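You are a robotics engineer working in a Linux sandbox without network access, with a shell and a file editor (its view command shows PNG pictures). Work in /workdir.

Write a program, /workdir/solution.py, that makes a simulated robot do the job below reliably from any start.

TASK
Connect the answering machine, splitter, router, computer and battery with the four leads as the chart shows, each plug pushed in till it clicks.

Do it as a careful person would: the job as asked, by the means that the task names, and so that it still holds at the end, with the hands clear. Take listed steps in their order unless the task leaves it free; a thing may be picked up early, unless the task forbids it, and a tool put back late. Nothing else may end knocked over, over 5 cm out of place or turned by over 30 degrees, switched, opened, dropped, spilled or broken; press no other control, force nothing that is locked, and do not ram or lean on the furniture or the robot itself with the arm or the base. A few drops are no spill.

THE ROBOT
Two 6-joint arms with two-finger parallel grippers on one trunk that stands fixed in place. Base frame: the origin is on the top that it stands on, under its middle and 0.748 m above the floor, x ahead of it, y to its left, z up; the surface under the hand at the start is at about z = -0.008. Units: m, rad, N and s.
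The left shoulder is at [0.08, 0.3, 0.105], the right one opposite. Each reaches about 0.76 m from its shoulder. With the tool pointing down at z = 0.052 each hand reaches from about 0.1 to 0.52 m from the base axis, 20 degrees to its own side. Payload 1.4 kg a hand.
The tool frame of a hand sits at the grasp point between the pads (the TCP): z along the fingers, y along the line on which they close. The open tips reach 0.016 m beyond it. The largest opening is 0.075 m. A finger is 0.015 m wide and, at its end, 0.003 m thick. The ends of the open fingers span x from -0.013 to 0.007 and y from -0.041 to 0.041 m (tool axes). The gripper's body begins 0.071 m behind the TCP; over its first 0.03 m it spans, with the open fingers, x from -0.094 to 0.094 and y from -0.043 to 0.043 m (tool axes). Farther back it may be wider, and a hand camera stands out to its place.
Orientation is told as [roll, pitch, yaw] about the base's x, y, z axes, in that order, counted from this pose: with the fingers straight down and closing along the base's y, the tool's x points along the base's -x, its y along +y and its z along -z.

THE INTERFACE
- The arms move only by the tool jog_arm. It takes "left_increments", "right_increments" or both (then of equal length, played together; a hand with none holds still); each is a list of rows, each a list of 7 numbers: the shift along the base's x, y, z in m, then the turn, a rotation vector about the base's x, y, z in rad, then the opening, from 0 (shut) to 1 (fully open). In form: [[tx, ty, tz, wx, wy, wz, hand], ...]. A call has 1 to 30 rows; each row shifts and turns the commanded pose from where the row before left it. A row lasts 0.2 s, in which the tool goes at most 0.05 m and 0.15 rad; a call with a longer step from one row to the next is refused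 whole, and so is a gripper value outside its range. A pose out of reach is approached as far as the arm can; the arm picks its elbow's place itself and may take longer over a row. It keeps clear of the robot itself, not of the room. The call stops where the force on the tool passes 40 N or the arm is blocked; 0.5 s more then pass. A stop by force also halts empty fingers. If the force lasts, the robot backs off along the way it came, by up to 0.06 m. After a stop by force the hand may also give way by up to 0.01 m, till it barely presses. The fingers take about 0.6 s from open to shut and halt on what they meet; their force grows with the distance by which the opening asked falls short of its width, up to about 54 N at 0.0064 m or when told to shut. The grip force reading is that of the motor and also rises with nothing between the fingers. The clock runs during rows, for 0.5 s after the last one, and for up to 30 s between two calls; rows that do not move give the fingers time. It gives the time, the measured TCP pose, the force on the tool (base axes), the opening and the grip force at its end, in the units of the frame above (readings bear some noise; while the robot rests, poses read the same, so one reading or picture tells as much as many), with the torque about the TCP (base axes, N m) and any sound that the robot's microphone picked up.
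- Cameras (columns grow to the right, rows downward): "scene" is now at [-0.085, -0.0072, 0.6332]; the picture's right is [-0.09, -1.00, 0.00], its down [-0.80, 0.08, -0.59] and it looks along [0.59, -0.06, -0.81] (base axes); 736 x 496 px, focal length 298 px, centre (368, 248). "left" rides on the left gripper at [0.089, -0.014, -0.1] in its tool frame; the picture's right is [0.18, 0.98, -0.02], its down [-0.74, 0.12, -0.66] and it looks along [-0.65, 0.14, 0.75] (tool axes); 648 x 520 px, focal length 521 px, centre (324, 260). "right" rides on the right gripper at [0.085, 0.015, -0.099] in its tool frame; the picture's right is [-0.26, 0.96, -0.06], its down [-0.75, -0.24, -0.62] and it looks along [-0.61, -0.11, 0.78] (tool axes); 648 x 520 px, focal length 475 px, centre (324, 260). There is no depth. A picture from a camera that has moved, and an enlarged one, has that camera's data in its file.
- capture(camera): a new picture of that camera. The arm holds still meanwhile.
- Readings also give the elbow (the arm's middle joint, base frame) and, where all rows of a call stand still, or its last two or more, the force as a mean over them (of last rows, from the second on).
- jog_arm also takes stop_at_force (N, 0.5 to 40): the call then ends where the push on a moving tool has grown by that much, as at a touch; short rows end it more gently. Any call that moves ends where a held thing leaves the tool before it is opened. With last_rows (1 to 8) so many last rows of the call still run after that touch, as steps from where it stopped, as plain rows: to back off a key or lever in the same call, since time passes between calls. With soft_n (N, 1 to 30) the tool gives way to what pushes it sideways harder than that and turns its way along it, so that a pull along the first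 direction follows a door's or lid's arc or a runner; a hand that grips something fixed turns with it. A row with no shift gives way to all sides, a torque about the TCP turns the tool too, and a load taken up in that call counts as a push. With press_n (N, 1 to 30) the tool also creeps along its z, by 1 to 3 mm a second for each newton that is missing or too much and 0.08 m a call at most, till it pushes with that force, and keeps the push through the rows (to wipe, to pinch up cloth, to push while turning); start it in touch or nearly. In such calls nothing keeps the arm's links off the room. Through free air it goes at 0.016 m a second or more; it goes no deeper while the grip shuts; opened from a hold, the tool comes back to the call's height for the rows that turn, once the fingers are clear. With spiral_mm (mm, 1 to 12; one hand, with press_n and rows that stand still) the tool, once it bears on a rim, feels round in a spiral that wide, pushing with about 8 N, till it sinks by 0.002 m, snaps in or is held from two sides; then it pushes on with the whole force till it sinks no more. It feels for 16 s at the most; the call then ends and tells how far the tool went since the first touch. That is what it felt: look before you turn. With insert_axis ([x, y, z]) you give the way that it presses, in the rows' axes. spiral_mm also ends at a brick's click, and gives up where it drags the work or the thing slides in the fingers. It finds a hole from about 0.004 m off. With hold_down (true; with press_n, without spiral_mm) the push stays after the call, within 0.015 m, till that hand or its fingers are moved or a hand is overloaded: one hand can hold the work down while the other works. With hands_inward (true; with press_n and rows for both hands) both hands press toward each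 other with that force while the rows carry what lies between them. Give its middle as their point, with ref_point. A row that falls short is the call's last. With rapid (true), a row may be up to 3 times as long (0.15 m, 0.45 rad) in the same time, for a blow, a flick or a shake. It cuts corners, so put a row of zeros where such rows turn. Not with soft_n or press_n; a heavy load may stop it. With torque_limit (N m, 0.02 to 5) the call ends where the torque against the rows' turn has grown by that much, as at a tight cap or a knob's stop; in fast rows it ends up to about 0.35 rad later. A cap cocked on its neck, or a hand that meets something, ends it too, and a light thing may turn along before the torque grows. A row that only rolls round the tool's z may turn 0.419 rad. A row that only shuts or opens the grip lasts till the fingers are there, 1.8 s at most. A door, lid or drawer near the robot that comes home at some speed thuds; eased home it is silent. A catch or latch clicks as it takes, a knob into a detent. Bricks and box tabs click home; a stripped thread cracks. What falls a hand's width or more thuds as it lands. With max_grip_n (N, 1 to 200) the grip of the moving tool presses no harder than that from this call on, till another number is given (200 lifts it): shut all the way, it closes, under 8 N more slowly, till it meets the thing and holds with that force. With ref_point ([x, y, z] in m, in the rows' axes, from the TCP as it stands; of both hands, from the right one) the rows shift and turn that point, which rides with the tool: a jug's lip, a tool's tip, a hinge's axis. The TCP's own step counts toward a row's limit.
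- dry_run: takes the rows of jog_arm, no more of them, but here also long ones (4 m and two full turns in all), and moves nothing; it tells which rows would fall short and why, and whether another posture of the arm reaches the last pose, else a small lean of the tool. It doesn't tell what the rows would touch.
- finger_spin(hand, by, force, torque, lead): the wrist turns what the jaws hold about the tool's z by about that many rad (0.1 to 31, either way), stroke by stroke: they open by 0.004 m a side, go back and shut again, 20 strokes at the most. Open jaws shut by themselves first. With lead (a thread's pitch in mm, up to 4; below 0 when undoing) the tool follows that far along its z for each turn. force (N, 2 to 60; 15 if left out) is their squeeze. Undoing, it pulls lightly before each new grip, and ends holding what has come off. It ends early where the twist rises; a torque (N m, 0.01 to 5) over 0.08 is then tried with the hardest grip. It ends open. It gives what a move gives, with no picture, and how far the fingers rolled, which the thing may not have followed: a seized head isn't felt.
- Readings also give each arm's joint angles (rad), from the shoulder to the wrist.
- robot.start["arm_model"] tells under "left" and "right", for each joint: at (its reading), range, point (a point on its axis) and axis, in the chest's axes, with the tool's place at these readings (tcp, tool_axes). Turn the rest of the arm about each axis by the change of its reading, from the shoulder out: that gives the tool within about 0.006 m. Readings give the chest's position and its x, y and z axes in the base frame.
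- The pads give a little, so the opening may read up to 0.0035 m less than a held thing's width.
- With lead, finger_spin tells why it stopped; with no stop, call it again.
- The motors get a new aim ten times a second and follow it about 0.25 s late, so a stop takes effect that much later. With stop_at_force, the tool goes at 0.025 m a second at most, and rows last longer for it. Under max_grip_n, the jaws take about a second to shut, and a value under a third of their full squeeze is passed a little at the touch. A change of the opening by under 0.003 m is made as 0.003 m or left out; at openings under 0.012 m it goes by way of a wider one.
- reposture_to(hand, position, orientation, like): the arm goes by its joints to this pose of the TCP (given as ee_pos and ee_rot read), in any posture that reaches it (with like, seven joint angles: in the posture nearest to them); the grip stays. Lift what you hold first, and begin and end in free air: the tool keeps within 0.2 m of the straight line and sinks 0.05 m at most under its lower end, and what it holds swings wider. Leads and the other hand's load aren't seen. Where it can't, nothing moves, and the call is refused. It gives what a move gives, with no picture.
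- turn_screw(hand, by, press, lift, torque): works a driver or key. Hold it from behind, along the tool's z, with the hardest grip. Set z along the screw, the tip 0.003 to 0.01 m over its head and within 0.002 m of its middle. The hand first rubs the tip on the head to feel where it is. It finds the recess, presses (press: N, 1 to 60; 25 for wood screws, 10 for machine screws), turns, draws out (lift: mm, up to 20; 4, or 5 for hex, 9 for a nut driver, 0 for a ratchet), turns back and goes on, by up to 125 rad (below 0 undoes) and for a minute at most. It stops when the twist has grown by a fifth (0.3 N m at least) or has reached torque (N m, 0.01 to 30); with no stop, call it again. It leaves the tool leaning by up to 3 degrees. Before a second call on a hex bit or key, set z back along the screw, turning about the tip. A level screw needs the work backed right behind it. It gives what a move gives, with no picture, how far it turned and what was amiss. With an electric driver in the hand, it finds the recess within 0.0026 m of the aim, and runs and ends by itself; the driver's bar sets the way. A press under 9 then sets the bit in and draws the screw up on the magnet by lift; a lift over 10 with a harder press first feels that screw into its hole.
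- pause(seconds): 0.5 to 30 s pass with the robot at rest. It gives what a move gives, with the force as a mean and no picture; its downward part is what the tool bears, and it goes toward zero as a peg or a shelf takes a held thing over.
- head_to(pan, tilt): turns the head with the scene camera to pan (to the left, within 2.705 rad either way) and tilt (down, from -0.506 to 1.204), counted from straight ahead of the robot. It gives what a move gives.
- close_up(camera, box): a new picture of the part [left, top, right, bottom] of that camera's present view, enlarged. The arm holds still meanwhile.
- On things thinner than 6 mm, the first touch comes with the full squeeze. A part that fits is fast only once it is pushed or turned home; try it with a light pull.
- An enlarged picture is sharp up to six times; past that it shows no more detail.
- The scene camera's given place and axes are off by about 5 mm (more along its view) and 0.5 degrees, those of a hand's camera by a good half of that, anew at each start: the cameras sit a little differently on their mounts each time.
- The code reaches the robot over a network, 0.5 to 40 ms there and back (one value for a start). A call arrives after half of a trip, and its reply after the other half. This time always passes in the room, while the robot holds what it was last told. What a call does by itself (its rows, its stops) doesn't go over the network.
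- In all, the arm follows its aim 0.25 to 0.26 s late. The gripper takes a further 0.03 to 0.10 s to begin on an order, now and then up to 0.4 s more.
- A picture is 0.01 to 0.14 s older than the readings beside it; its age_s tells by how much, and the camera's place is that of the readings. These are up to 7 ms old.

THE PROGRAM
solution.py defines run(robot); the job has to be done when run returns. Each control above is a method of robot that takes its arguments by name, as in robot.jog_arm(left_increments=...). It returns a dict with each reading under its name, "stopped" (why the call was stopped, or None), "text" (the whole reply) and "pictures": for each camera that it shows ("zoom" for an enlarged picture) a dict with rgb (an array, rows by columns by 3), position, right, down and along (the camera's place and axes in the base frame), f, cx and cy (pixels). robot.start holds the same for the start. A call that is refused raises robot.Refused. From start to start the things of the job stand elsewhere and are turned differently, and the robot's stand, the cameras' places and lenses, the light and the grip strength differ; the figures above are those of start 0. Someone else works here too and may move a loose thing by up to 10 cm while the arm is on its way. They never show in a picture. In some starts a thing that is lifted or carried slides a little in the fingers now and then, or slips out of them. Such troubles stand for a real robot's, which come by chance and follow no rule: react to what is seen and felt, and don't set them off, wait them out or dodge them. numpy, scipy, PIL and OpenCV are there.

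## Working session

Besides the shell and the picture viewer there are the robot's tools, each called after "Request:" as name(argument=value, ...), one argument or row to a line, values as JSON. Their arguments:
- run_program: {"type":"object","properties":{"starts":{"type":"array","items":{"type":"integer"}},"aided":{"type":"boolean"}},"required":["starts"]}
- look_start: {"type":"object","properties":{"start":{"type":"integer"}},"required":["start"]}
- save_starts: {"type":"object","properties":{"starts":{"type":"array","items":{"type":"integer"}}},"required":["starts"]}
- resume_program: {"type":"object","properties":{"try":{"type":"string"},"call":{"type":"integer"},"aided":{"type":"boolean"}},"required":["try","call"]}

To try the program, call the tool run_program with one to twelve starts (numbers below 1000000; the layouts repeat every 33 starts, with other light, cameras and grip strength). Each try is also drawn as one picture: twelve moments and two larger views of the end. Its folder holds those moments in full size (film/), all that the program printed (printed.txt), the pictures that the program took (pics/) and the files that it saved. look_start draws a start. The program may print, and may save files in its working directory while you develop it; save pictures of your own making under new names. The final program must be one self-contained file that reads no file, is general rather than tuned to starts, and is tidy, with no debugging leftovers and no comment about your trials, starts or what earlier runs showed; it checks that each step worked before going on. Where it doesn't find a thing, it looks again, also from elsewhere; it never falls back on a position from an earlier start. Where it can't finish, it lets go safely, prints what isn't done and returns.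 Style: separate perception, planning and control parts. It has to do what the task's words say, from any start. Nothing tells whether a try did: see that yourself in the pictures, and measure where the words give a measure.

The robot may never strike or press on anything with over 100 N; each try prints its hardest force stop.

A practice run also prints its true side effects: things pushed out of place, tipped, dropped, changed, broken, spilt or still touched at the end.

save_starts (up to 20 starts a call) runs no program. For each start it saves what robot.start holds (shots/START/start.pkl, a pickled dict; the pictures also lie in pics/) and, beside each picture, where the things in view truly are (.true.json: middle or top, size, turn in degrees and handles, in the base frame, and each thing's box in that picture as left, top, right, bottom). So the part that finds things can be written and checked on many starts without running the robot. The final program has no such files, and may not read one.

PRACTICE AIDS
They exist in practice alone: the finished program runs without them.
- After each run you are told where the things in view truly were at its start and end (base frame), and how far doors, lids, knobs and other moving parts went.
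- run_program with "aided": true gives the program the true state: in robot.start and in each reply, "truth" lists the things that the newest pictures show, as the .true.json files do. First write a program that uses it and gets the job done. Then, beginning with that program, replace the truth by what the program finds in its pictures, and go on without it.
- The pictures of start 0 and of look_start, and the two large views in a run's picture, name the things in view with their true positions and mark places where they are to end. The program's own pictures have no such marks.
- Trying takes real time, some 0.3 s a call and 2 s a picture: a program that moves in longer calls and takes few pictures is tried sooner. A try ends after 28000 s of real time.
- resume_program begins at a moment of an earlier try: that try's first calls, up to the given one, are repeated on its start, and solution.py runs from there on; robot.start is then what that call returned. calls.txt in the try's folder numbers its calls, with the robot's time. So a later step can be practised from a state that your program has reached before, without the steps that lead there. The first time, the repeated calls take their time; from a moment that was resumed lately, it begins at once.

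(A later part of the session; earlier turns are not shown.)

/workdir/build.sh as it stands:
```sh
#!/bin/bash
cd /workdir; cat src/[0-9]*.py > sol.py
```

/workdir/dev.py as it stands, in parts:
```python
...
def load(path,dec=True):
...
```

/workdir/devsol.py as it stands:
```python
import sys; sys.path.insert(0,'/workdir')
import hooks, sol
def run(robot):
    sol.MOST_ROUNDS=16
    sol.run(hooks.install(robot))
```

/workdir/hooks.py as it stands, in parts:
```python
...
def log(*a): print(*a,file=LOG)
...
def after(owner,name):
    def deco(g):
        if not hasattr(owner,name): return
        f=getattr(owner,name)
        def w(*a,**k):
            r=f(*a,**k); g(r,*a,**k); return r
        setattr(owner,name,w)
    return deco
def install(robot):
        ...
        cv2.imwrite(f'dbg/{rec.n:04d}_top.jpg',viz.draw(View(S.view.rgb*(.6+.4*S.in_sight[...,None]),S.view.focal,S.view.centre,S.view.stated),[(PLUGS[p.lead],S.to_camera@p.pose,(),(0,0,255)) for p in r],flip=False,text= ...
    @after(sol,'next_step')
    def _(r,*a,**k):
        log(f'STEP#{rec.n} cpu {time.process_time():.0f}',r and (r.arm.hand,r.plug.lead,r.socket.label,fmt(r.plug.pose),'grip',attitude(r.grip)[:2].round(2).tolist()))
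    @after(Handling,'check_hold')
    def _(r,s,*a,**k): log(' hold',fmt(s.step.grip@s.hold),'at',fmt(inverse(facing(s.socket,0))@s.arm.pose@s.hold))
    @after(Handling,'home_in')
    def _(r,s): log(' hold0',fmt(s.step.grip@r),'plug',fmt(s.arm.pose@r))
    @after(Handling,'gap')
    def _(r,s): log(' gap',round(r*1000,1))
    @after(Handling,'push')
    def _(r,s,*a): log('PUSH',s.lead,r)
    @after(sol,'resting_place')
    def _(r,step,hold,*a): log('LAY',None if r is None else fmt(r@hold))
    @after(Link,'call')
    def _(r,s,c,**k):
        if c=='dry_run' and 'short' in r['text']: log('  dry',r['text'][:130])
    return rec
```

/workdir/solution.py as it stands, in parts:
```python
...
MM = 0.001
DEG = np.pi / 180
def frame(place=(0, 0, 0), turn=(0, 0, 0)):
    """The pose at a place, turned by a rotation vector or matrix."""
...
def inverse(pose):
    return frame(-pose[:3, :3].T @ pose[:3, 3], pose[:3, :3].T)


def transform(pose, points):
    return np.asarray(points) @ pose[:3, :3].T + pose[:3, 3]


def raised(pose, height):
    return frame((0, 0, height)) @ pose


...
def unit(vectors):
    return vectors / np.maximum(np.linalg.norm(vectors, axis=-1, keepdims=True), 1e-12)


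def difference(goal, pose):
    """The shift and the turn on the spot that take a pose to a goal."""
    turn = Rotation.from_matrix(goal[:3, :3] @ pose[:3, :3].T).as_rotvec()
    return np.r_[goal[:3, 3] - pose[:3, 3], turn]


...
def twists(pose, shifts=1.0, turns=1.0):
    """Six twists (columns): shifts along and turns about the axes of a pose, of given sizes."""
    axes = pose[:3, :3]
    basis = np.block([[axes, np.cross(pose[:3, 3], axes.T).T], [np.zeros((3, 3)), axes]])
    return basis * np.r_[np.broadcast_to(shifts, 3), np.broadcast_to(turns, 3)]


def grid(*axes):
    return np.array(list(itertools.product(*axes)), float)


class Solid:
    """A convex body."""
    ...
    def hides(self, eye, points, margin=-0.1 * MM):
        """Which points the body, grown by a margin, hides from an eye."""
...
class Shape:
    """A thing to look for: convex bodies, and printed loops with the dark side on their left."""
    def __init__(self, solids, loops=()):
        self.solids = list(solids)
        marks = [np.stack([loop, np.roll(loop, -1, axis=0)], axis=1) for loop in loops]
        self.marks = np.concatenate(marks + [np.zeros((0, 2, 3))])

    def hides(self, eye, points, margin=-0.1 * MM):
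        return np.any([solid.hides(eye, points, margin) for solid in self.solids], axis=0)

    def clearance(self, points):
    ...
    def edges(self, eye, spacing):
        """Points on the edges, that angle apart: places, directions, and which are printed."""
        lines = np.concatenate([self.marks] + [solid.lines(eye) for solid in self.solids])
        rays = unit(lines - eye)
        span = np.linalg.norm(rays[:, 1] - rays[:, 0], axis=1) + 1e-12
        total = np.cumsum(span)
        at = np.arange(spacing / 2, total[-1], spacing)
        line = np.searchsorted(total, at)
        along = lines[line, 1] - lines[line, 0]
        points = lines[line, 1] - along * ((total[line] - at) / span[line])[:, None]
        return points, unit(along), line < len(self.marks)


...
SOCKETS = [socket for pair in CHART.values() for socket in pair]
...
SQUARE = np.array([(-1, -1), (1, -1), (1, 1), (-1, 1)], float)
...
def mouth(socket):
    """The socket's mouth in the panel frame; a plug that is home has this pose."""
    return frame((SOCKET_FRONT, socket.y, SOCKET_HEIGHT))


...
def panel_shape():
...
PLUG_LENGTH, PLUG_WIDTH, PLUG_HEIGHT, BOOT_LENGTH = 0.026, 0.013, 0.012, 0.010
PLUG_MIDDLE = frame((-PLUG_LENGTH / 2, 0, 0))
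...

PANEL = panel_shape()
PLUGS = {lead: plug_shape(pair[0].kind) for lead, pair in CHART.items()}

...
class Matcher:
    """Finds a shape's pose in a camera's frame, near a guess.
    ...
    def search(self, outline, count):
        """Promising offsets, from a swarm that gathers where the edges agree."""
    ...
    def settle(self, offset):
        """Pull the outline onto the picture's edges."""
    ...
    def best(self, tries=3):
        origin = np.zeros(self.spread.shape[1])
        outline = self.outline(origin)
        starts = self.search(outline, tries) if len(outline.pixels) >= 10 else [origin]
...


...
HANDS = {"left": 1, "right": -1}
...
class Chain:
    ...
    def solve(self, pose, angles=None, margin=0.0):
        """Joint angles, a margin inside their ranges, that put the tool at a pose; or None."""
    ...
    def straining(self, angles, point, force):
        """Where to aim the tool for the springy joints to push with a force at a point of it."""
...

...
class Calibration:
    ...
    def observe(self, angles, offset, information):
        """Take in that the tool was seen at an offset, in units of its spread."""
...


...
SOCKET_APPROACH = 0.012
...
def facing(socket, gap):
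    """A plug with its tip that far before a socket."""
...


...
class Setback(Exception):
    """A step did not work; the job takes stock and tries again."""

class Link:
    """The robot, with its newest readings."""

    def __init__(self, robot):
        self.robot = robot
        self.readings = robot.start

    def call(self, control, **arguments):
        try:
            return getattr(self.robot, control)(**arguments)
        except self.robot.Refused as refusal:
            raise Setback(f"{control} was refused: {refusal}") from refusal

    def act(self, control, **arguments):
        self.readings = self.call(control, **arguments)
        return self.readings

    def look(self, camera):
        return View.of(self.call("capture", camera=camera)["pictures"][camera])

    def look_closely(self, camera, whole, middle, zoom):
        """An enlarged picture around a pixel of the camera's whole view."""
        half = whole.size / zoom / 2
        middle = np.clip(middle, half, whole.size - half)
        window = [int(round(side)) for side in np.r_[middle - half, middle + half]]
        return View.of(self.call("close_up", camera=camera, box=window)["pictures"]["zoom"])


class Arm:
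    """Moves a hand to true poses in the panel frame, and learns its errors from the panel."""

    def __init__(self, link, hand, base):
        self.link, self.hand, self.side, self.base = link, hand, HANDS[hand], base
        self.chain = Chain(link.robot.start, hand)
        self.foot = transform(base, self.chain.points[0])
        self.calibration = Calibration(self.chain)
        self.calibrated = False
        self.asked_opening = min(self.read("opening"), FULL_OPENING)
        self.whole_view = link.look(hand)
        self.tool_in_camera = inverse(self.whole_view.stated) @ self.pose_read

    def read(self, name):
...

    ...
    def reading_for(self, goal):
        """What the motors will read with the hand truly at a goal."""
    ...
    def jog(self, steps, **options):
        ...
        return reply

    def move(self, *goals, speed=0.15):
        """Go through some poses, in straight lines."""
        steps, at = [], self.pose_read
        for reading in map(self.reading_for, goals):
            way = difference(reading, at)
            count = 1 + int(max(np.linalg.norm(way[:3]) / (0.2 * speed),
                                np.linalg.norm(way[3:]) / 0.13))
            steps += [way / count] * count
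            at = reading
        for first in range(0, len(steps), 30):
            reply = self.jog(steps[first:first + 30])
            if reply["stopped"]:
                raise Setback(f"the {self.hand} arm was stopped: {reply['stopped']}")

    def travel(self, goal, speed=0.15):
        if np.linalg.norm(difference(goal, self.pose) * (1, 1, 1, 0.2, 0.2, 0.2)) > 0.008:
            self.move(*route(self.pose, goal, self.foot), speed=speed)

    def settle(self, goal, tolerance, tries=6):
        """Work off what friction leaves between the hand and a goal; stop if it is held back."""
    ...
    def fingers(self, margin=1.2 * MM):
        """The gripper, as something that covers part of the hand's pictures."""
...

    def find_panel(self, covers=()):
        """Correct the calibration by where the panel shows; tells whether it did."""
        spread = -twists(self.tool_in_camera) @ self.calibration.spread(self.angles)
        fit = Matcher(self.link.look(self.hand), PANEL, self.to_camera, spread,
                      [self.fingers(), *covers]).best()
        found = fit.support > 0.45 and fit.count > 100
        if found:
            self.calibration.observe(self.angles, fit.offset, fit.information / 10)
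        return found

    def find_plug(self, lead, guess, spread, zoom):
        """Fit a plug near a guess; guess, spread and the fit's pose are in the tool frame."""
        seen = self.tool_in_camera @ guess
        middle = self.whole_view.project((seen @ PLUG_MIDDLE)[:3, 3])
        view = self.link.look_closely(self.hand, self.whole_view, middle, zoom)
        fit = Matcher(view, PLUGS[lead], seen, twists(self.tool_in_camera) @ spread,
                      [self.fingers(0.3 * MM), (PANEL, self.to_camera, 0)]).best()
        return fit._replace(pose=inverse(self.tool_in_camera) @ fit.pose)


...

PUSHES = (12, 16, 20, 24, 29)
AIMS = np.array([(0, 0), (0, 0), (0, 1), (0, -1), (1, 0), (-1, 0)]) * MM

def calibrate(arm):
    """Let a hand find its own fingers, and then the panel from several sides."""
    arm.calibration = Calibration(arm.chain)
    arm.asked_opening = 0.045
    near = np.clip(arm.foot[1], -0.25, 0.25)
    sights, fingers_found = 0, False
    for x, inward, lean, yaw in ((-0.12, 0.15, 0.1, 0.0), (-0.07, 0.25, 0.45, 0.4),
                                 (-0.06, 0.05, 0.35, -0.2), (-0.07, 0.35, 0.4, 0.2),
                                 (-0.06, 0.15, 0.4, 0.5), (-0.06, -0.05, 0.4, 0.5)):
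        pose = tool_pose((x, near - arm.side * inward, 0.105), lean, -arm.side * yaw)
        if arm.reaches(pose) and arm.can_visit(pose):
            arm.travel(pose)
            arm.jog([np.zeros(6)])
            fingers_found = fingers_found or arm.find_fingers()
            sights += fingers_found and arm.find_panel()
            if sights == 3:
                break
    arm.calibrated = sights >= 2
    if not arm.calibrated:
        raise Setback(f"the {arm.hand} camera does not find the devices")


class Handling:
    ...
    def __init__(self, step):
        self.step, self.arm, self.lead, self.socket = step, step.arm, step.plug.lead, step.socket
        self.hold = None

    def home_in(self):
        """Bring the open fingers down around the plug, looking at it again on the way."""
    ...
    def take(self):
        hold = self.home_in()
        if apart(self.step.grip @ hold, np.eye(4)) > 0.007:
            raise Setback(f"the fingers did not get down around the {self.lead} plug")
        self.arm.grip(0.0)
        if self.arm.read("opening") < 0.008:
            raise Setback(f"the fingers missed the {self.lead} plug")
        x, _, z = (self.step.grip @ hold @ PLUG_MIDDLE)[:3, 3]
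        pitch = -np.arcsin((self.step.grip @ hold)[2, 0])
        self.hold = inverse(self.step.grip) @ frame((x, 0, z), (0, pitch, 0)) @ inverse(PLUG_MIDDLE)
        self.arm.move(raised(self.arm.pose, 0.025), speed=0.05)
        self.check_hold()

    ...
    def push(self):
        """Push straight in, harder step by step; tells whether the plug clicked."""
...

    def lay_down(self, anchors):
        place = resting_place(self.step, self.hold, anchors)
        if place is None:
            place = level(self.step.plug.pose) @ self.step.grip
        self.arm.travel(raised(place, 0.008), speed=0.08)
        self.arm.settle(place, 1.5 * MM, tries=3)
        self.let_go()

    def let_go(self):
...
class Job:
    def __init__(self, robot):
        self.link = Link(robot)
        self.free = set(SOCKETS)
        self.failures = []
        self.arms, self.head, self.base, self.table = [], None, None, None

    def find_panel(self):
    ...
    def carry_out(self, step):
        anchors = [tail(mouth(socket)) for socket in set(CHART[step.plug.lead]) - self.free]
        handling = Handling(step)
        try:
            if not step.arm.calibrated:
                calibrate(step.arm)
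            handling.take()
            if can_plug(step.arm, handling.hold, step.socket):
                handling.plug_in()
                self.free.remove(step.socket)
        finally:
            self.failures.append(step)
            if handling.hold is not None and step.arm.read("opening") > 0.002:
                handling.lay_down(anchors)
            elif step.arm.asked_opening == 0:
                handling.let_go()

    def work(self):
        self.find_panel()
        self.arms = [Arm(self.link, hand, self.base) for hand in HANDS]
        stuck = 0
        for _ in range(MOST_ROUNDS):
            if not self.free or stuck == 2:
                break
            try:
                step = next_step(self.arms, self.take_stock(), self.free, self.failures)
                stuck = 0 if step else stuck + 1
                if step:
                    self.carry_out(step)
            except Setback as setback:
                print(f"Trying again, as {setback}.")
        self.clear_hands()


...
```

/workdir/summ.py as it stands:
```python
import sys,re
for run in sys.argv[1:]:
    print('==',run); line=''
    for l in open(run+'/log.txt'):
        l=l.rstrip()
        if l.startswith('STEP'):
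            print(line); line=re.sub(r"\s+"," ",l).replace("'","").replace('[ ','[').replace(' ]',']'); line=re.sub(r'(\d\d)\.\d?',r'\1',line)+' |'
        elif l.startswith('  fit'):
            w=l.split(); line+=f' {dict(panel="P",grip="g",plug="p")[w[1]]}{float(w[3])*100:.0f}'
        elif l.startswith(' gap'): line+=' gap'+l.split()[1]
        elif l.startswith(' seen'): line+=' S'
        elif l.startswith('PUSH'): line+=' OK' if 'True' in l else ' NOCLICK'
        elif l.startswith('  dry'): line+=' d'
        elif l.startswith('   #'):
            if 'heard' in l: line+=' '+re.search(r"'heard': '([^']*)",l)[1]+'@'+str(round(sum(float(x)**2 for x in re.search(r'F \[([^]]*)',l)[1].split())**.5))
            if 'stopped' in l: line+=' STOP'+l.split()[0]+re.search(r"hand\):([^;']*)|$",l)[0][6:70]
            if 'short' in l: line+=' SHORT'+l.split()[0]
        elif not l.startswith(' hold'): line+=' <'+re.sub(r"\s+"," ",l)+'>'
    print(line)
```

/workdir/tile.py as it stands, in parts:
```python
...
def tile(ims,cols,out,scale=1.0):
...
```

View /workdir/tmp/t.png

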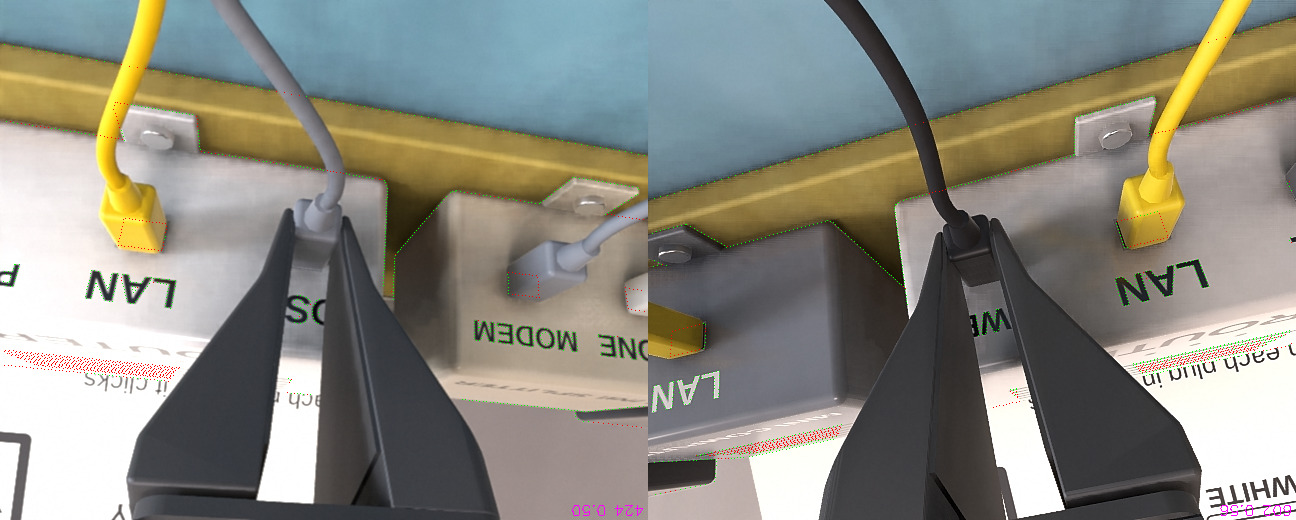

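```bash
cd /workdir && python3 - <<'E'
import re
def sub(f,a,b):
    s=open(f).read(); assert s.count(a)==1,(f,a,s.count(a)); open(f,'w').write(s.replace(a,b))
def between(f,a,b,new):
    s=open(f).read(); i=s.index(a); j=s.index(b,i); open(f,'w').write(s[:i]+new+s[j:])
open('ed.py','w').write('''def sub(f,a,b):
    import glob
    f=glob.glob(f'/workdir/src/{f}_*')[0] if isinstance(f,int) else f
    s=open(f).read(); assert s.count(a)==1,(f,a,s.count(a)); open(f,'w').write(s.replace(a,b))
def between(f,a,b,new):
    import glob
    f=glob.glob(f'/workdir/src/{f}_*')[0] if isinstance(f,int) else f
    s=open(f).read(); assert s.count(a)==1,(f,a,s.count(a)); i=s.index(a); j=s.index(b,i+1) if b else len(s); open(f,'w').write(s[:i]+new+s[j:])
''')
from ed import *
sub(1,'''        self.marks = np.concatenate(marks + [np.zeros((0, 2, 3))])
''','''        self.marks = np.concatenate(marks + [np.zeros((0, 2, 3))])
        normals = [unit(np.cross(mark[:, 0], mark[:, 1]).sum(axis=0)) for mark in marks]
        self.normals = np.repeat(normals, list(map(len, marks)), axis=0).reshape(-1, 3)
''')
sub(1,'''        lines = np.concatenate([self.marks] + [solid.lines(eye) for solid in self.solids])
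''','''        marks = self.marks[np.abs((unit(self.marks[:, 0] - eye) * self.normals).sum(axis=1)) > 0.25]
        lines = np.concatenate([marks] + [solid.lines(eye) for solid in self.solids])
''')
sub(1,"line < len(self.marks)","line < len(marks)")
sub(2,'''PANEL = panel_shape()
''','''def plugs_in(sockets):
    """The bodies of plugs that are home in some sockets."""
    body = grid((-PLUG_LENGTH, 0), (-0.5, 0.5), (-0.5, 0.5)) * (1, PLUG_WIDTH, PLUG_HEIGHT)
    return Shape(Solid(transform(mouth(socket), body)) for socket in sockets)


PANEL = panel_shape()
''')
sub(1,'''        return np.any([solid.hides(eye, points, margin) for solid in self.solids], axis=0)
''','''        hidden = np.zeros(len(points), bool)
        for solid in self.solids:
            hidden |= solid.hides(eye, points, margin)
        return hidden
''')
between(7,'class Link:','    def act(','''class Link:
    """The robot, with its newest readings and a count of the clicks that it has heard."""

    def __init__(self, robot):
        self.robot = robot
        self.readings = robot.start
        self.clicks = 0

    def call(self, control, **arguments):
        try:
            reply = getattr(self.robot, control)(**arguments)
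        except self.robot.Refused as refusal:
            raise Setback(f"{control} was refused: {refusal}") from refusal
        self.clicks += any(word in str(reply.get("heard")) for word in ("snap", "click"))
        return reply

''')
sub(7,'''    def __init__(self, link, hand, base):
        self.link, self.hand, self.side, self.base = link, hand, HANDS[hand], base
''','''    def __init__(self, link, hand, base, plugged):
        self.link, self.hand, self.side = link, hand, HANDS[hand]
        self.base, self.plugged = base, plugged
''')
between(7,'    def find_panel(self, covers=()):','    def find_plug(','''    def fit_panel(self, spread, covers):
        plugs = plugs_in(self.plugged), self.to_camera, 1.5 * MM
        return Matcher(self.link.look(self.hand), PANEL, self.to_camera, spread,
                       [self.fingers(), plugs, *covers]).best()

    def find_panel(self, covers=()):
        """Correct the calibration by where the panel shows; tells whether it did."""
        fit = self.fit_panel(-twists(self.tool_in_camera) @ self.calibration.spread(self.angles),
                             covers)
        found = fit.support > 0.45 and fit.count > 100
        if found:
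            self.calibration.observe(self.angles, fit.offset, fit.information / 10)
        return found

''')
between(8,'PUSHES = (','def calibrate(','''FIRST_PUSH, PUSHES = 9, (13, 17, 21, 25, 29)
ENTERED, SEATED = 1.7 * MM, 2.5 * MM
AIM = np.array([0, 0, 0.5 * MM])


class Thrust:
    """Presses with a held plug's tip, by aiming the springy arm beyond it.

    A stage is the tip's place from the socket's mouth, followed by the force, in the panel's axes.
    """

    ROW = np.array([1.5 * MM, 1.5 * MM, 1.5 * MM, 2.0, 1.8, 1.8])

    def __init__(self, arm, hold, socket):
        self.arm, self.tip = arm, transform(hold, (socket.kind.length, 0, 0))
        self.at_mouth = arm.reading_for(facing(socket, 0) @ inverse(hold))
        self.slacken()

    def slacken(self):
        self.aimed = self.arm.pose_read
        place = transform(self.aimed, self.tip) - transform(self.at_mouth, self.tip)
        self.stage = np.r_[self.arm.base[:3, :3] @ place, 0, 0, 0]

    def aim(self, stage):
        arm = self.arm
        place, force = stage.reshape(2, 3) @ arm.base[:3, :3]
        angles = arm.chain.solve(frame(place) @ self.at_mouth, arm.angles)
        return self.aimed if angles is None else arm.chain.straining(angles, self.tip, force)

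    def press(self, *stages):
        """Go through some stages; tells whether the arm kept up the push."""
        steps = []
        for stage in stages:
            count = 1 + int(np.abs((stage - self.stage) / self.ROW).max())
            for aim in map(self.aim, np.linspace(self.stage, stage, count + 1)[1:]):
                steps.append(difference(aim, self.aimed))
                self.aimed = aim
            self.stage = stage
        if self.arm.follow(steps + [np.zeros(6)]):
            self.slacken()
            return False
        return True

    def release(self):
        self.press(self.stage * (1, 1, 1, 0, 0, 0))
        self.arm.follow([difference(self.arm.pose_read, self.aimed) / 3] * 3)


def rubbing(place, vigour):
    """Stages that stroke a tip up and down over the rim while it wanders to both sides."""
    sideways = (0.0, 0.3, 0.6, 0.3, -0.1, -0.4, -0.7, -0.3)
    strokes = [np.r_[place, 2.5, vigour * y, vigour * 2.3 * (-1) ** k]
               for k, y in enumerate(sideways)]
    return [np.r_[place, 2.5, 0, 0], *strokes, np.r_[place, 2.5, 0, 0]]


def rocking(place, force):
    """Stages that rock a tight plug a little while it is pushed."""
    return [np.r_[place, force, 3 * y, 3 * z] for y, z in [*SQUARE, (0, 0)]]


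''')
sub(8,'''        self.hold = None

    def home_in''','''        self.hold, self.support = None, 1.0

    def home_in''')
between(8,'        self.arm.move(raised(self.arm.pose, 0.025), speed=0.05)\n        self.check_hold()','    def lay_down(','''        if not self.in_socket():
            self.arm.move(raised(self.arm.pose, 0.025), speed=0.05)
        self.check_hold()

    def check_hold(self):
        """See how the plug sits in the fingers now."""
        if self.arm.read("opening") < 0.008:
            raise Setback(f"the {self.lead} plug slipped out of the fingers")
        spread = twists(self.hold @ PLUG_MIDDLE, (1.5 * MM, 0.5 * MM, MM), (0.02, 0.05, 0.015))
        fit = self.arm.find_plug(self.lead, self.hold, spread, 3.0)
        if fit.support < min(self.support - 0.06, 0.75):
            wider = self.arm.find_plug(self.lead, self.hold, spread * (3, 1, 3, 1, 4, 1), 2.5)
            fit = max(fit, wider, key=lambda fit: fit.score)
        if fit.support < 0.45:
            raise Setback(f"the {self.lead} plug does not show between the fingers")
        self.hold, self.support = fit.pose, fit.support

    def cover(self):
        return PLUGS[self.lead], self.arm.tool_in_camera @ self.hold, MM

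    def tip(self, tool):
        """The held plug's tip, from the socket's mouth."""
        return transform(inverse(mouth(self.socket)) @ tool @ self.hold,
                         (self.socket.kind.length, 0, 0))

    def tip_seen(self):
        arm = self.arm
        fit = arm.fit_panel(twists(arm.tool_in_camera, 2 * MM, DEG), [self.cover()])
        return self.tip(inverse(fit.pose) @ arm.tool_in_camera)

    def in_socket(self):
        tip = self.tip(self.arm.pose)
        return tip[0] > MM and np.linalg.norm(tip[1:]) < 0.005

    def line_up(self):
        """Set the plug's tip right before the socket."""
        arm, goal = self.arm, frame(AIM) @ facing(self.socket, 0.003)
        before = facing(self.socket, SOCKET_APPROACH) @ inverse(self.hold)
        if np.linalg.norm(self.tip(arm.pose)) < 0.025:
            arm.move(before, speed=0.03)
        else:
            arm.travel(before, speed=0.08)
        arm.jog([np.zeros(6)])
        for _ in range(4):
            if not arm.find_panel([self.cover()]):
                arm.calibrated = False
                raise Setback(f"the {arm.hand} camera does not find the socket")
            self.check_hold()
            miss = self.tip(arm.pose) - self.tip(goal @ inverse(self.hold))
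            if np.all(np.abs(miss) < (0.002, 6e-4, 7e-4)):
                return
            arm.settle(goal @ inverse(self.hold), (0.0015, 4e-4, 5e-4))
        if np.linalg.norm(miss) > 0.005:
            raise Setback(f"the {self.lead} plug is held back before {self.socket.label}")

    def feel_in(self, thrust):
        """Set the tip on the socket and rub it over the rim till it sinks; tells whether it did."""
        place = AIM + (1.5 * MM, 0, 0)
        touching = [np.r_[place, force, 0, 0] for force in (0, 0, 0, 1, 2)]
        for vigour in (0.0, 1.0, 1.3, 1.6):
            thrust.press(*(rubbing(place, vigour) if vigour else touching),
                         np.r_[place, FIRST_PUSH, 0, 0])
            tip = self.tip_seen()
            if tip[0] > ENTERED:
                return True
            place = place + np.clip(AIM - tip, -MM, MM) * (0, 1, 1)
        return False

    def push_home(self, thrust, clicks):
        """Push harder step by step, till there are more clicks than those heard so far."""
        place = (self.socket.kind.length - 0.004, 0, 0)
        for force in PUSHES:
            stages = rocking(place, force) if force > 22 else [np.r_[place, force, 0, 0]]
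            if (self.arm.link.clicks > clicks or self.arm.read("opening") < 0.008
                    or not thrust.press(*stages)):
                break

    def plug_in(self):
        link, clicks = self.arm.link, self.arm.link.clicks
        for _ in range(4):
            if not self.in_socket():
                self.line_up()
            thrust = Thrust(self.arm, self.hold, self.socket)
            try:
                if self.feel_in(thrust):
                    self.push_home(thrust, clicks)
            finally:
                thrust.release()
            self.check_hold()
            if link.clicks > clicks and self.socket.kind.length - self.tip_seen()[0] < SEATED:
                return self.let_go()
        raise Setback(f"the {self.lead} plug does not go home in {self.socket.label}")

''')
sub(8,'''            if handling.hold is not None and step.arm.read("opening") > 0.002:''','''            if (handling.hold is not None and step.arm.read("opening") > 0.002
                    and not handling.in_socket()):''')
between(7,'    def move(self','    def travel(','''    def follow(self, steps):
        """Take any number of steps; gives the reason if the arm was stopped."""
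        for first in range(0, len(steps), 30):
            if reason := self.jog(steps[first:first + 30])["stopped"]:
                return reason
        return None

    def move(self, *goals, speed=0.15):
        """Go through some poses, in straight lines."""
        steps, at = [], self.pose_read
        for reading in map(self.reading_for, goals):
            way = difference(reading, at)
            count = 1 + int(max(np.linalg.norm(way[:3]) / (0.2 * speed),
                                np.linalg.norm(way[3:]) / 0.13))
            steps += [way / count] * count
            at = reading
        if reason := self.follow(steps):
            raise Setback(f"the {self.hand} arm was stopped: {reason}")

''')
sub(8,'''        self.free = set(SOCKETS)
        self.failures = []
        self.arms, self.head, self.base, self.table = [], None, None, None
''','''        self.plugged, self.failures = set(), []
        self.arms, self.head, self.base, self.table = [], None, None, None

    @property
    def free(self):
        return set(SOCKETS) - self.plugged
''')
sub(8,"self.free.remove(step.socket)","self.plugged.add(step.socket)")
sub(8,"Arm(self.link, hand, self.base)","Arm(self.link, hand, self.base, self.plugged)")
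between('hooks.py',"    @after(Handling,'gap')","    @after(sol,'resting_place')",'''    @after(Handling,'tip_seen')
    def _(r,s): log(' tip',*(r*1000).round(1))
    @after(Handling,'line_up')
    def _(r,s): log(' lined')
    @after(Handling,'plug_in')
    def _(r,s,*a): log('PLUGGED')
''')
open('summ.py','w').write('''import sys,re
full='-f' in sys.argv
for run in [a for a in sys.argv[1:] if a[0]!='-']:
    print('==',run); line=''; low={}
    def flush():
        print(line,' '.join(f'{k}{v:.0f}' for k,v in low.items() if full or v<60)); low.clear()
    for l in open(run+'/log.txt'):
        l=l.rstrip()
        if l.startswith('STEP'):
            flush(); w=re.sub(r"[][(),']",' ',l).split()
            line=w[0][4:]+(' None' if w[3]=='None' else f' {w[3][0]} {w[4][0]} {w[5]} {float(w[6]):.0f},{float(w[7]):.0f},{float(w[11]):.0f}'+(f' g{w[13]},{w[14]}' if w[13:15]!=['0.5','0.0'] else '')+':')
        elif l.startswith('  fit'):
            w=l.split(); k=dict(panel="P",grip="g",plug="p")[w[1]]; low[k]=min(low.get(k,100),float(w[3])*100)
        elif l.startswith(' tip'): line+=' ('+','.join(l.split()[1:])+')' if full else f' {float(l.split()[1]):.0f}'
        elif l.startswith(' seen'): line+=' S'
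        elif l.startswith(' lined'): line+=' L'
        elif l.startswith('PLUGGED'): line+=' OK'
        elif l.startswith('  dry'): line+='d'
        elif l.startswith('LAY'): w=re.sub(r"[][(),']",' ',l).split(); line+=' LAY '+(w[1] if len(w)<3 else ','.join(f'{float(w[k]):.0f}' for k in (1,2,6)))
        elif l.startswith('   #'):
            if 'heard' in l: line+=' '+re.search(r"'heard': '([^']*)",l)[1].replace('snap','')+'@'+str(round(sum(float(x)**2 for x in re.search(r'F \\[([^]]*)',l)[1].split())**.5))
            if 'stopped' in l: line+=' STOP'+l.split()[0]+re.search(r"hand\\):([^;']*)|$",l)[0][6:50]
            if 'short' in l: line+=' SHORT'+l.split()[0]
        elif not l.startswith(' hold'): line+=' <'+re.sub(r"\\s+"," ",l).replace('Trying again, as the ','')[:70]+'>'
    flush()
''')
E
./build.sh; cp devsol.py solution.py; python3 -c "import sol"
```

```text
(no output)
```

Request:
run_program(
  starts=[3,4,5],
  aided=true,
)

```text
start 3: the program ran to its end; ended at 1005 s after 987 calls; force stops 0; side effects: none; picture: runs/015_start3/film.png
truly, at the start (base frame, m): white phone lead middle [0.248, 0.201, -0.005]; white phone plug middle [0.323, 0.291, -0.003], turned -95.0 degrees; white phone plug middle [0.344, 0.15, -0.003], turned -59.0 degrees; grey phone lead middle [0.221, 0.112, -0.006]; grey phone plug middle [0.295, 0.189, -0.003], turned -95.0 degrees; grey phone plug middle [0.326, 0.062, -0.003], turned -81.0 degrees; yellow network lead middle [0.232, -0.04, -0.007]; yellow network plug middle [0.333, -0.031, -0.003], turned -89.0 degrees; yellow network plug middle [0.3, -0.088, -0.003], turned -92.0 degrees; black power lead middle [0.263, -0.292, -0.007]; black power plug middle [0.285, -0.214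, -0.003], turned -61.0 degrees; black power plug middle [0.373, -0.263, -0.003], turned -26.0 degrees; wiring chart middle [0.649, 0.115, 0.152], turned -85.0 degrees
truly, at the end (base frame, m): white phone lead middle [0.298, 0.216, 0.017]; white phone plug middle [0.388, 0.267, 0.037], turned -88.0 degrees; white phone plug middle [0.394, 0.169, 0.037], turned -87.0 degrees; grey phone lead middle [0.313, 0.091, 0.014]; grey phone plug middle [0.395, 0.125, 0.037], turned -87.0 degrees; grey phone plug middle [0.4, 0.05, 0.037], turned -87.0 degrees; yellow network lead middle [0.321, -0.074, 0.015]; yellow network plug middle [0.402, 0.001, 0.037], turned -87.0 degrees; yellow network plug middle [0.41, -0.154, 0.037], turned -88.0 degrees; black power lead middle [0.312, -0.277, -0.003]; black power plug middle [0.353, -0.272, -0.002], turned -104.0 degrees; black power plug middle [0.413, -0.263, 0.036], turned -86.0 degrees

start 4: the program ran to its end; ended at 649 s after 621 calls; force stops 0; side effects: none; picture: runs/015_start4/film.png
truly, at the start (base frame, m): white phone lead middle [0.171, 0.438, -0.007]; white phone plug middle [0.219, 0.483, -0.004], turned -97.0 degrees; white phone plug middle [0.298, 0.416, -0.004], turned -80.0 degrees; grey phone lead middle [0.178, 0.181, -0.007]; grey phone plug middle [0.304, 0.247, -0.004], turned -75.0 degrees; grey phone plug middle [0.22, 0.153, -0.004], turned -55.0 degrees; yellow network lead middle [0.16, -0.034, -0.007]; yellow network plug middle [0.261, -0.022, -0.004], turned -125.0 degrees; yellow network plug middle [0.227, -0.087, -0.004], turned -86.0 degrees; black power lead middle [0.179, -0.224, -0.007]; black power plug middle [0.233, -0.171, -0.004], turned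 -101.0 degrees; black power plug middle [0.3, -0.303, -0.004], turned -107.0 degrees; wiring chart middle [0.621, 0.138, 0.156], turned -89.0 degrees
truly, at the end (base frame, m): white phone lead middle [0.265, 0.288, 0.018]; white phone plug middle [0.352, 0.341, 0.036], turned -87.0 degrees; white phone plug middle [0.357, 0.243, 0.036], turned -87.0 degrees; grey phone lead middle [0.272, 0.158, 0.014]; grey phone plug middle [0.359, 0.199, 0.036], turned -87.0 degrees; grey phone plug middle [0.363, 0.124, 0.036], turned -86.0 degrees; yellow network lead middle [0.281, -0.011, 0.017]; yellow network plug middle [0.366, 0.074, 0.037], turned -87.0 degrees; yellow network plug middle [0.373, -0.081, 0.036], turned -87.0 degrees; black power lead middle [0.291, -0.086, 0.021]; black power plug middle [0.366, 0.024, 0.036], turned -87.0 degrees; black power plug middle [0.377, -0.188, 0.036], turned -87.0 degrees

start 5: the program ran to its end; ended at 422 s after 418 calls; force stops 0; side effects: none; picture: runs/015_start5/film.png
truly, at the start (base frame, m): white phone lead middle [0.165, 0.372, -0.002]; white phone plug middle [0.219, 0.369, 0.002], turned -43.0 degrees; grey phone lead middle [0.215, 0.195, -0.002]; grey phone plug middle [0.251, 0.294, 0.002], turned -38.0 degrees; grey phone plug middle [0.346, 0.154, 0.002], turned -81.0 degrees; yellow network lead middle [0.198, 0.063, 0.0]; yellow network plug middle [0.3, 0.055, 0.002], turned -134.0 degrees; yellow network plug middle [0.247, 0.032, 0.002], turned -61.0 degrees; black power lead middle [0.208, -0.151, -0.002]; black power plug middle [0.334, -0.099, 0.002], turned -91.0 degrees; black power plug middle [0.253, -0.217, 0.002], turned -112.0 degrees; wiring chart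 middle [0.638, 0.147, 0.161], turned -84.0 degrees
truly, at the end (base frame, m): white phone lead middle [0.283, 0.33, 0.022]; white phone plug middle [0.37, 0.384, 0.042], turned -88.0 degrees; white phone plug middle [0.374, 0.286, 0.042], turned -87.0 degrees; grey phone lead middle [0.294, 0.207, 0.016]; grey phone plug middle [0.377, 0.241, 0.041], turned -86.0 degrees; grey phone plug middle [0.381, 0.167, 0.042], turned -87.0 degrees; yellow network lead middle [0.3, 0.036, 0.02]; yellow network plug middle [0.384, 0.117, 0.042], turned -87.0 degrees; yellow network plug middle [0.391, -0.038, 0.042], turned -87.0 degrees; black power lead middle [0.313, -0.049, 0.027]; black power plug middle [0.384, 0.067, 0.042], turned -88.0 degrees; black power plug middle [0.395, -0.146, 0.042], turned -87.0 degrees
```

```bash
cd /workdir; python3 summ.py -f runs/01[5-7]*
```

```text
== runs/015_start3
 S P72
#15 r y LAN -109,-96,-5: L (4.8,0.0,0.5) @11 (9.9,0.0,0.5) OK S g84 P70 p76
#68 r y LAN -65,-37,32: L (5.1,0.1,0.3) @11 (9.2,0.1,0.4) OK S P72 p76
#125 l g MODEM -100,181,-8: L (5.3,-0.3,0.1) @12 (9.4,-0.2,0.4) OK S g82 P71 p72
#197 l g DSL -77,52,9: L (5.8,-0.1,0.3) @13 (10.1,-0.2,0.6) OK S S P69 p70
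#248 l w LINE -66,281,-3: L (-2.1,-2.1,-1.1) (4.2,-0.3,0.6) @12 (9.4,-0.3,0.5) OK S P72 p65
#295 r b OUTPUT -49,-263,60 g0.6,0.0: L (-0.7,0.3,-0.7) (2.1,0.2,0.6) @11 (6.2,0.2,0.6) (6.2,0.1,0.6) (6.2,0.1,0.6) (6.2,0.2,0.6) (6.2,0.2,0.6) (6.2,0.2,0.6) (6.2,0.2,0.6) <black plug does not go home in OUTPUT.> S S S S P70 p62
#380 r b OUTPUT -130,-211,13: LAY -60,-276,0 <black plug is held back before OUTPUT.> S S S S P68 p70
#451 r b OUTPUT -74,-282,-18: LAY -60,-276,0 <black plug is held back before OUTPUT.> S S S S P68 p67
#523 l w PHONE -52,148,34: <fingers did not get down around the white plug.> S S S S P69 p80
#568 r b OUTPUT -73,-283,-16 g0.42,0.0: LAY -60,-276,0 <black plug is held back before OUTPUT.> S S S S P68 p66
#640 l w PHONE -50,146,37 g0.42,0.0: <fingers did not get down around the white plug.> S S S S P68 p79
#685 r b OUTPUT -70,-284,-27 g0.6,0.0: LAY -60,-276,0 <black plug is held back before OUTPUT.> S S S S P70 p66
#757 r b OUTPUT -58,-276,-6: LAY -60,-276,0 <black plug is held back before OUTPUT.> S S S S P68 p68
#830 l w PHONE -46,143,35 g0.6,0.0: L (5.6,-0.2,0.5) @12 (9.8,-0.2,0.4) OK S S S S P68 p62
#894 r b OUTPUT -68,-281,-14 g0.25,0.0: LAY -60,-276,0 S S S S P68 p76
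#945 r b OUTPUT -60,-275,-6 g0.42,0.0: LAY -60,-276,0 <black plug is held back before OUTPUT.> <Not done: the black lead is not in POWER of the router.> <Not done: the black lead is not in OUTPUT of the battery.> P84 p62
== runs/015_start4
 S S S S P70
#37 l g DSL -145,81,32: L (4.9,0.2,0.1) @13 (9.9,0.1,0.6) OK S S S S g83 P70 p61
#118 l g MODEM -55,164,5: L (6.2,-0.3,0.1) @12 (10.8,-0.2,0.4) OK S S S S P70 p62
#194 r y LAN -149,-166,1: L (4.6,-0.1,1.0) @14 (9.9,-0.1,0.7) OK S S S S g86 P69 p72
#281 l y LAN -88,-86,-12: L (5.6,-0.1,1.6) @17 (10.2,-0.2,0.2) OK S S S S P69 p70
#352 r b OUTPUT -85,-391,-20: L (2.3,0.1,0.3) @18 (7.8,0.1,0.6) OK S S S S P69 p69
#426 l b POWER -129,-221,10: L (4.1,-0.1,0.1) @11 (8.8,-0.1,0.4) OK S S S S P68 p60
#495 l w PHONE -52,336,7: L (-2.8,1.8,-1.8) (-2.8,0.7,-1.4) (3.9,-0.4,1.3) @13 (9.5,-0.4,0.6) OK S S S S P68 p51
#588 l w LINE -114,402,69: L (3.6,0.0,1.0) @16 (9.1,0.0,0.8) OK <All four leads are plugged in.> P86 p66
== runs/015_start5
 S P64
#14 l g MODEM -128,181,51: L (6.0,-0.1,0.1) @14 (10.6,-0.3,0.4) OK S g85 P69 p71
#75 l g DSL -37,29,13: L (5.8,0.2,0.1) @12 (10.2,0.2,0.7) OK S P67 p76
#115 l w LINE -103,337,21: L (3.9,-0.0,0.6) @15 (9.3,-0.0,0.7) OK S P68 p73
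#170 r y LAN -143,-86,25: L (4.2,0.1,1.6) @16 (10.0,0.0,0.5) OK S g86 P67 p70
#234 l y LAN -70,-70,-22: L (4.9,-0.2,0.3) @14 (10.1,-0.3,0.5) OK S P67 p79
#280 r b OUTPUT -149,-346,-25: L (1.1,-0.0,0.6) (2.0,-0.0,0.4) @14 (6.9,0.1,0.8) OK S P68 p69
#320 l b POWER -60,-224,-15: L (3.0,-0.1,0.3) @17 (8.6,0.1,0.1) OK S P67 p69
#361 l w PHONE -108,205,5 g0.25,0.0: LAY -60,128,0 S P66 p83
#387 l w PHONE -48,143,-2: L (5.3,-0.4,0.9) @13 (9.4,-0.3,0.9) OK <All four leads are plugged in.> P90 p80
```

```bash
cd /workdir && cat > lg.sh <<'E'
#!/bin/bash
# lg.sh run step lines
grep -A$3 "STEP#$2 " runs/$1/log.txt | sed -E 's/ +/ /g; s/\[ /[/g; s/ \]/]/g; s/ off .*//' | cut -c1-150 | tail -n +${4:-1}
E
chmod +x lg.sh; ./lg.sh 015_start3 523 20; grep seen runs/015_start4/log.txt | sed -n '1,4p;25,32p'; d=runs/015_start3/dbg; ls $d | grep '^05[23]'; ls runs/015_start4/dbg | grep top | tr '\n' ' '
```

```text
STEP#523 cpu 56 ('left', 'white', 'PHONE', '[-51.7 147.6 6.] [-0.7 -0.2 33.8]', 'grip', [0.5, 0.0])
 #524 535.6 l d[280.7 -421.6 -67.1] [-72.2 134.5 64.7] [-0.4 -17. 34.4] F [0.9 0.8 1.4] op 21.1 
 #525 536.4 l d[0. 0. 0.] [-72.1 134.6 64.8] [-0.5 -17. 34.4] F [-0.5 0.6 1.2] op 21.1 
 fit#526 panel sup 0.91 n 594
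 fit#527 plug sup 0.82 n 262
 #528 538.9 l d[-1. -1.1 -31.3] [-68.6 130.7 36.4] [-0.1 -28.8 34.] F [-0.6 0.3 1.5] op 21.1 
 #529 539.8 l d[-3.3 1.8 -1.6] [-72.2 133.5 31.9] [0.3 -28.7 33.8] F [1.4 0.1 -0.1] op 21.1 
 #530 540.7 l d[-0.5 -0.3 1.9] [-73.5 133.1 32.7] [0.7 -28.6 33.4] F [0.7 0.9 0.7] op 21.1 
 #531 541.6 l d[0.6 0. 1.3] [-73.8 133.3 33.4] [0.6 -28.6 33.6] F [1. -0.6 0.4] op 21.1 
 #532 542.6 l d[0.8 -0.1 0.7] [-74. 133.5 33.4] [0.6 -28.5 33.6] F [0.6 0.5 -0.4] op 21.1 
 #533 543.5 l d[1. -0.3 0.7] [-74.1 133.9 34.4] [0.9 -28.5 33.5] F [0.6 1.2 -0.1] op 21.1 
 fit#534 plug sup 0.80 n 319
 #535 545.1 l d[0.8 -0.7 -16.2] [-67.5 130. 24.5] [-1.7 -29.3 34.5] F [0.1 -0.7 2.6] op 21.1 
 #536 546.2 l d[4.7 -2.2 4.6] [-67.8 130.1 24.7] [-1.5 -29.3 34.3] F [0.9 -0.1 0.9] op 21.1 
 hold0 [-3.2 6.4 -6.9] [1.7 2.4 0.4] plug [-53.1 147. 6.4] [0.3 1.8 33.9]
Trying again, as the fingers did not get down around the white plug.
 #537 551.1 l d[-286.5 421.8 106.] [-342.4 568.8 127.4] [0.5 -17. 88.4] F [0.4 -2.1 -0.8] op 21.1 
 fit#538 panel sup 0.72 n 909
 seen#544 [('w', 1.36), ('b', 1.23)]
 #545 556.5 l d[263.2 -261.3 2.5] [-88. 296.1 130.5] [-0.3 -16.6 -2.4] F [-0.4 0.7 -0.2] op 21.1 
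 #546 560.6 r d[293.9 275. -0.] [-114.5 -303.1 129.1] [0.4 -17.3 -3.2] F [-1. 1. -0.6] op 21.1 
 seen#13 [('b', 1.43), ('y', 1.42), ('y', 1.41), ('w', 1.38), ('g', 1.37), ('b', 1.36), ('g', 1.34), ('b', 1.19), ('b', 1.06)]
 seen#20 [('b', 1.43), ('y', 1.42), ('y', 1.41), ('w', 1.38), ('g', 1.37), ('b', 1.36), ('g', 1.34), ('b', 1.19), ('b', 1.06)]
 seen#27 [('b', 1.43), ('y', 1.42), ('w', 1.41), ('y', 1.41), ('g', 1.37), ('b', 1.36), ('g', 1.34), ('b', 1.19), ('b', 1.06)]
 seen#34 [('b', 1.43), ('y', 1.42), ('w', 1.41), ('y', 1.41), ('g', 1.37), ('b', 1.36), ('g', 1.34), ('w', 1.23), ('b', 1.19), ('b', 1.06)]
 seen#471 [('w', 1.43)]
 seen#478 [('w', 1.43)]
 seen#485 [('w', 1.43)]
 seen#492 [('w', 1.43), ('w', 1.24)]
 seen#564 []
 seen#571 [('w', 1.16), ('w', 1.13)]
 seen#578 [('w', 1.16), ('w', 1.13)]
 seen#585 [('w', 1.44), ('w', 1.16)]
0520_top.jpg
0526_panel.jpg
0527_plug.jpg
0534_plug.jpg
0538_panel.jpg
0013_top.jpg 0020_top.jpg 0027_top.jpg 0034_top.jpg 0094_top.jpg 0101_top.jpg 0108_top.jpg 0115_top.jpg 0170_top.jpg 0177_top.jpg 0184_top.jpg 0191_top.jpg 0257_top.jpg 0264_top.jpg 0271_top.jpg 0278_top.jpg 0328_top.jpg 0335_top.jpg 0342_top.jpg 0349_top.jpg 0402_top.jpg 0409_top.jpg 0416_top.jpg 0423_top.jpg 0471_top.jpg 0478_top.jpg 0485_top.jpg 0492_top.jpg 0564_top.jpg 0571_top.jpg 0578_top.jpg 0585_top.jpg 
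```

```bash
cd /workdir && cat > pic.py <<'E'
"""pic.py cols scale run:n run:n ... raw pictures of calls"""
import sys,dev,cv2,numpy as np,glob
from tile import tile
ims=[];cache={}
for a in sys.argv[3:]:
    if ':' in a: run,a=a.split(':')
    if a[0]=='d':
        a,*c=a[1:].split('@'); im=cv2.imread(glob.glob(f'runs/{run}/dbg/{int(a):04d}_*')[-1])
        if c:
            x,y,r=map(float,c[0].split(',')); im=cv2.getRectSubPix(im,(int(2*r/.7),int(2*r/.7)),((600-y)/.7,(70-x)/.7)); im=cv2.resize(im,(520,520),interpolation=cv2.INTER_CUBIC)
        ims.append(im); continue
    if run not in cache: cache={run:dev.load('runs/'+run,dec=False)}
    p=list(cache[run][int(a)][2]['pictures'].values())[0]; im=cv2.imdecode(p['rgb'],1)[:,:,::-1]
    if cache[run][int(a)][1]['camera']!='scene': im=im[::-1,::-1]
    ims.append(im.copy())
tile(ims,int(sys.argv[1]),'tmp/t.png',float(sys.argv[2]))
E
python3 pic.py 2 0.7 015_start3:527 534; cp tmp/t.png tmp/t2.png;  python3 pic.py 3 0.8 015_start4:d471@-150,400,200 d492@-150,400,200 d571@-150,400,200
```

```text
(no output)
```

View /workdir/tmp/t2.png

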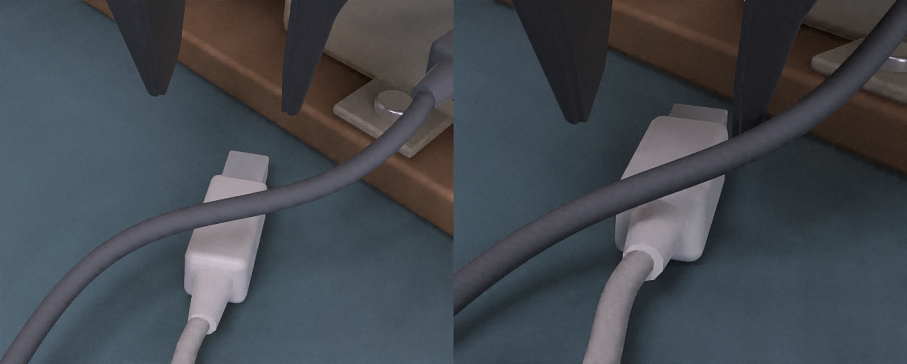

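View /workdir/tmp/t.png

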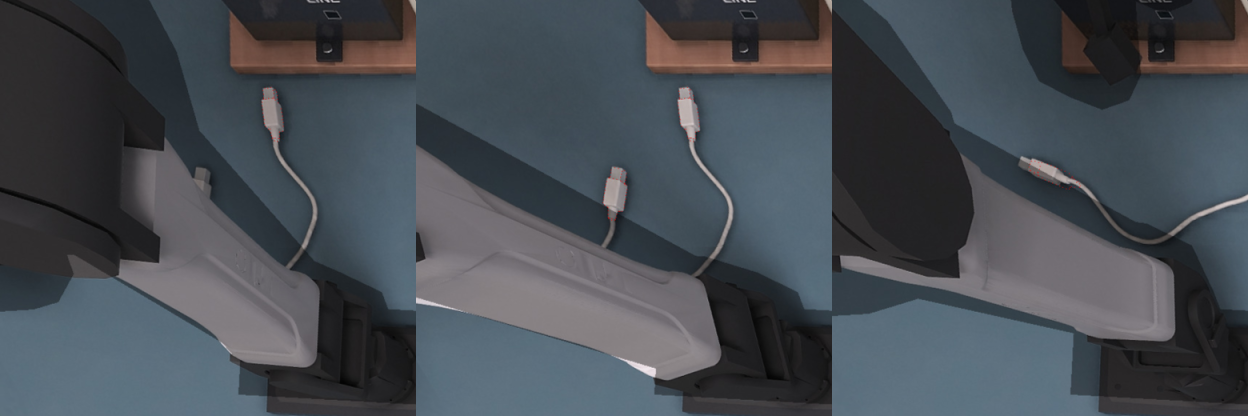

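```bash
cd /workdir && python3 pic.py 1 0.7 015_start4:d13 d471
```

```text
(no output)
```

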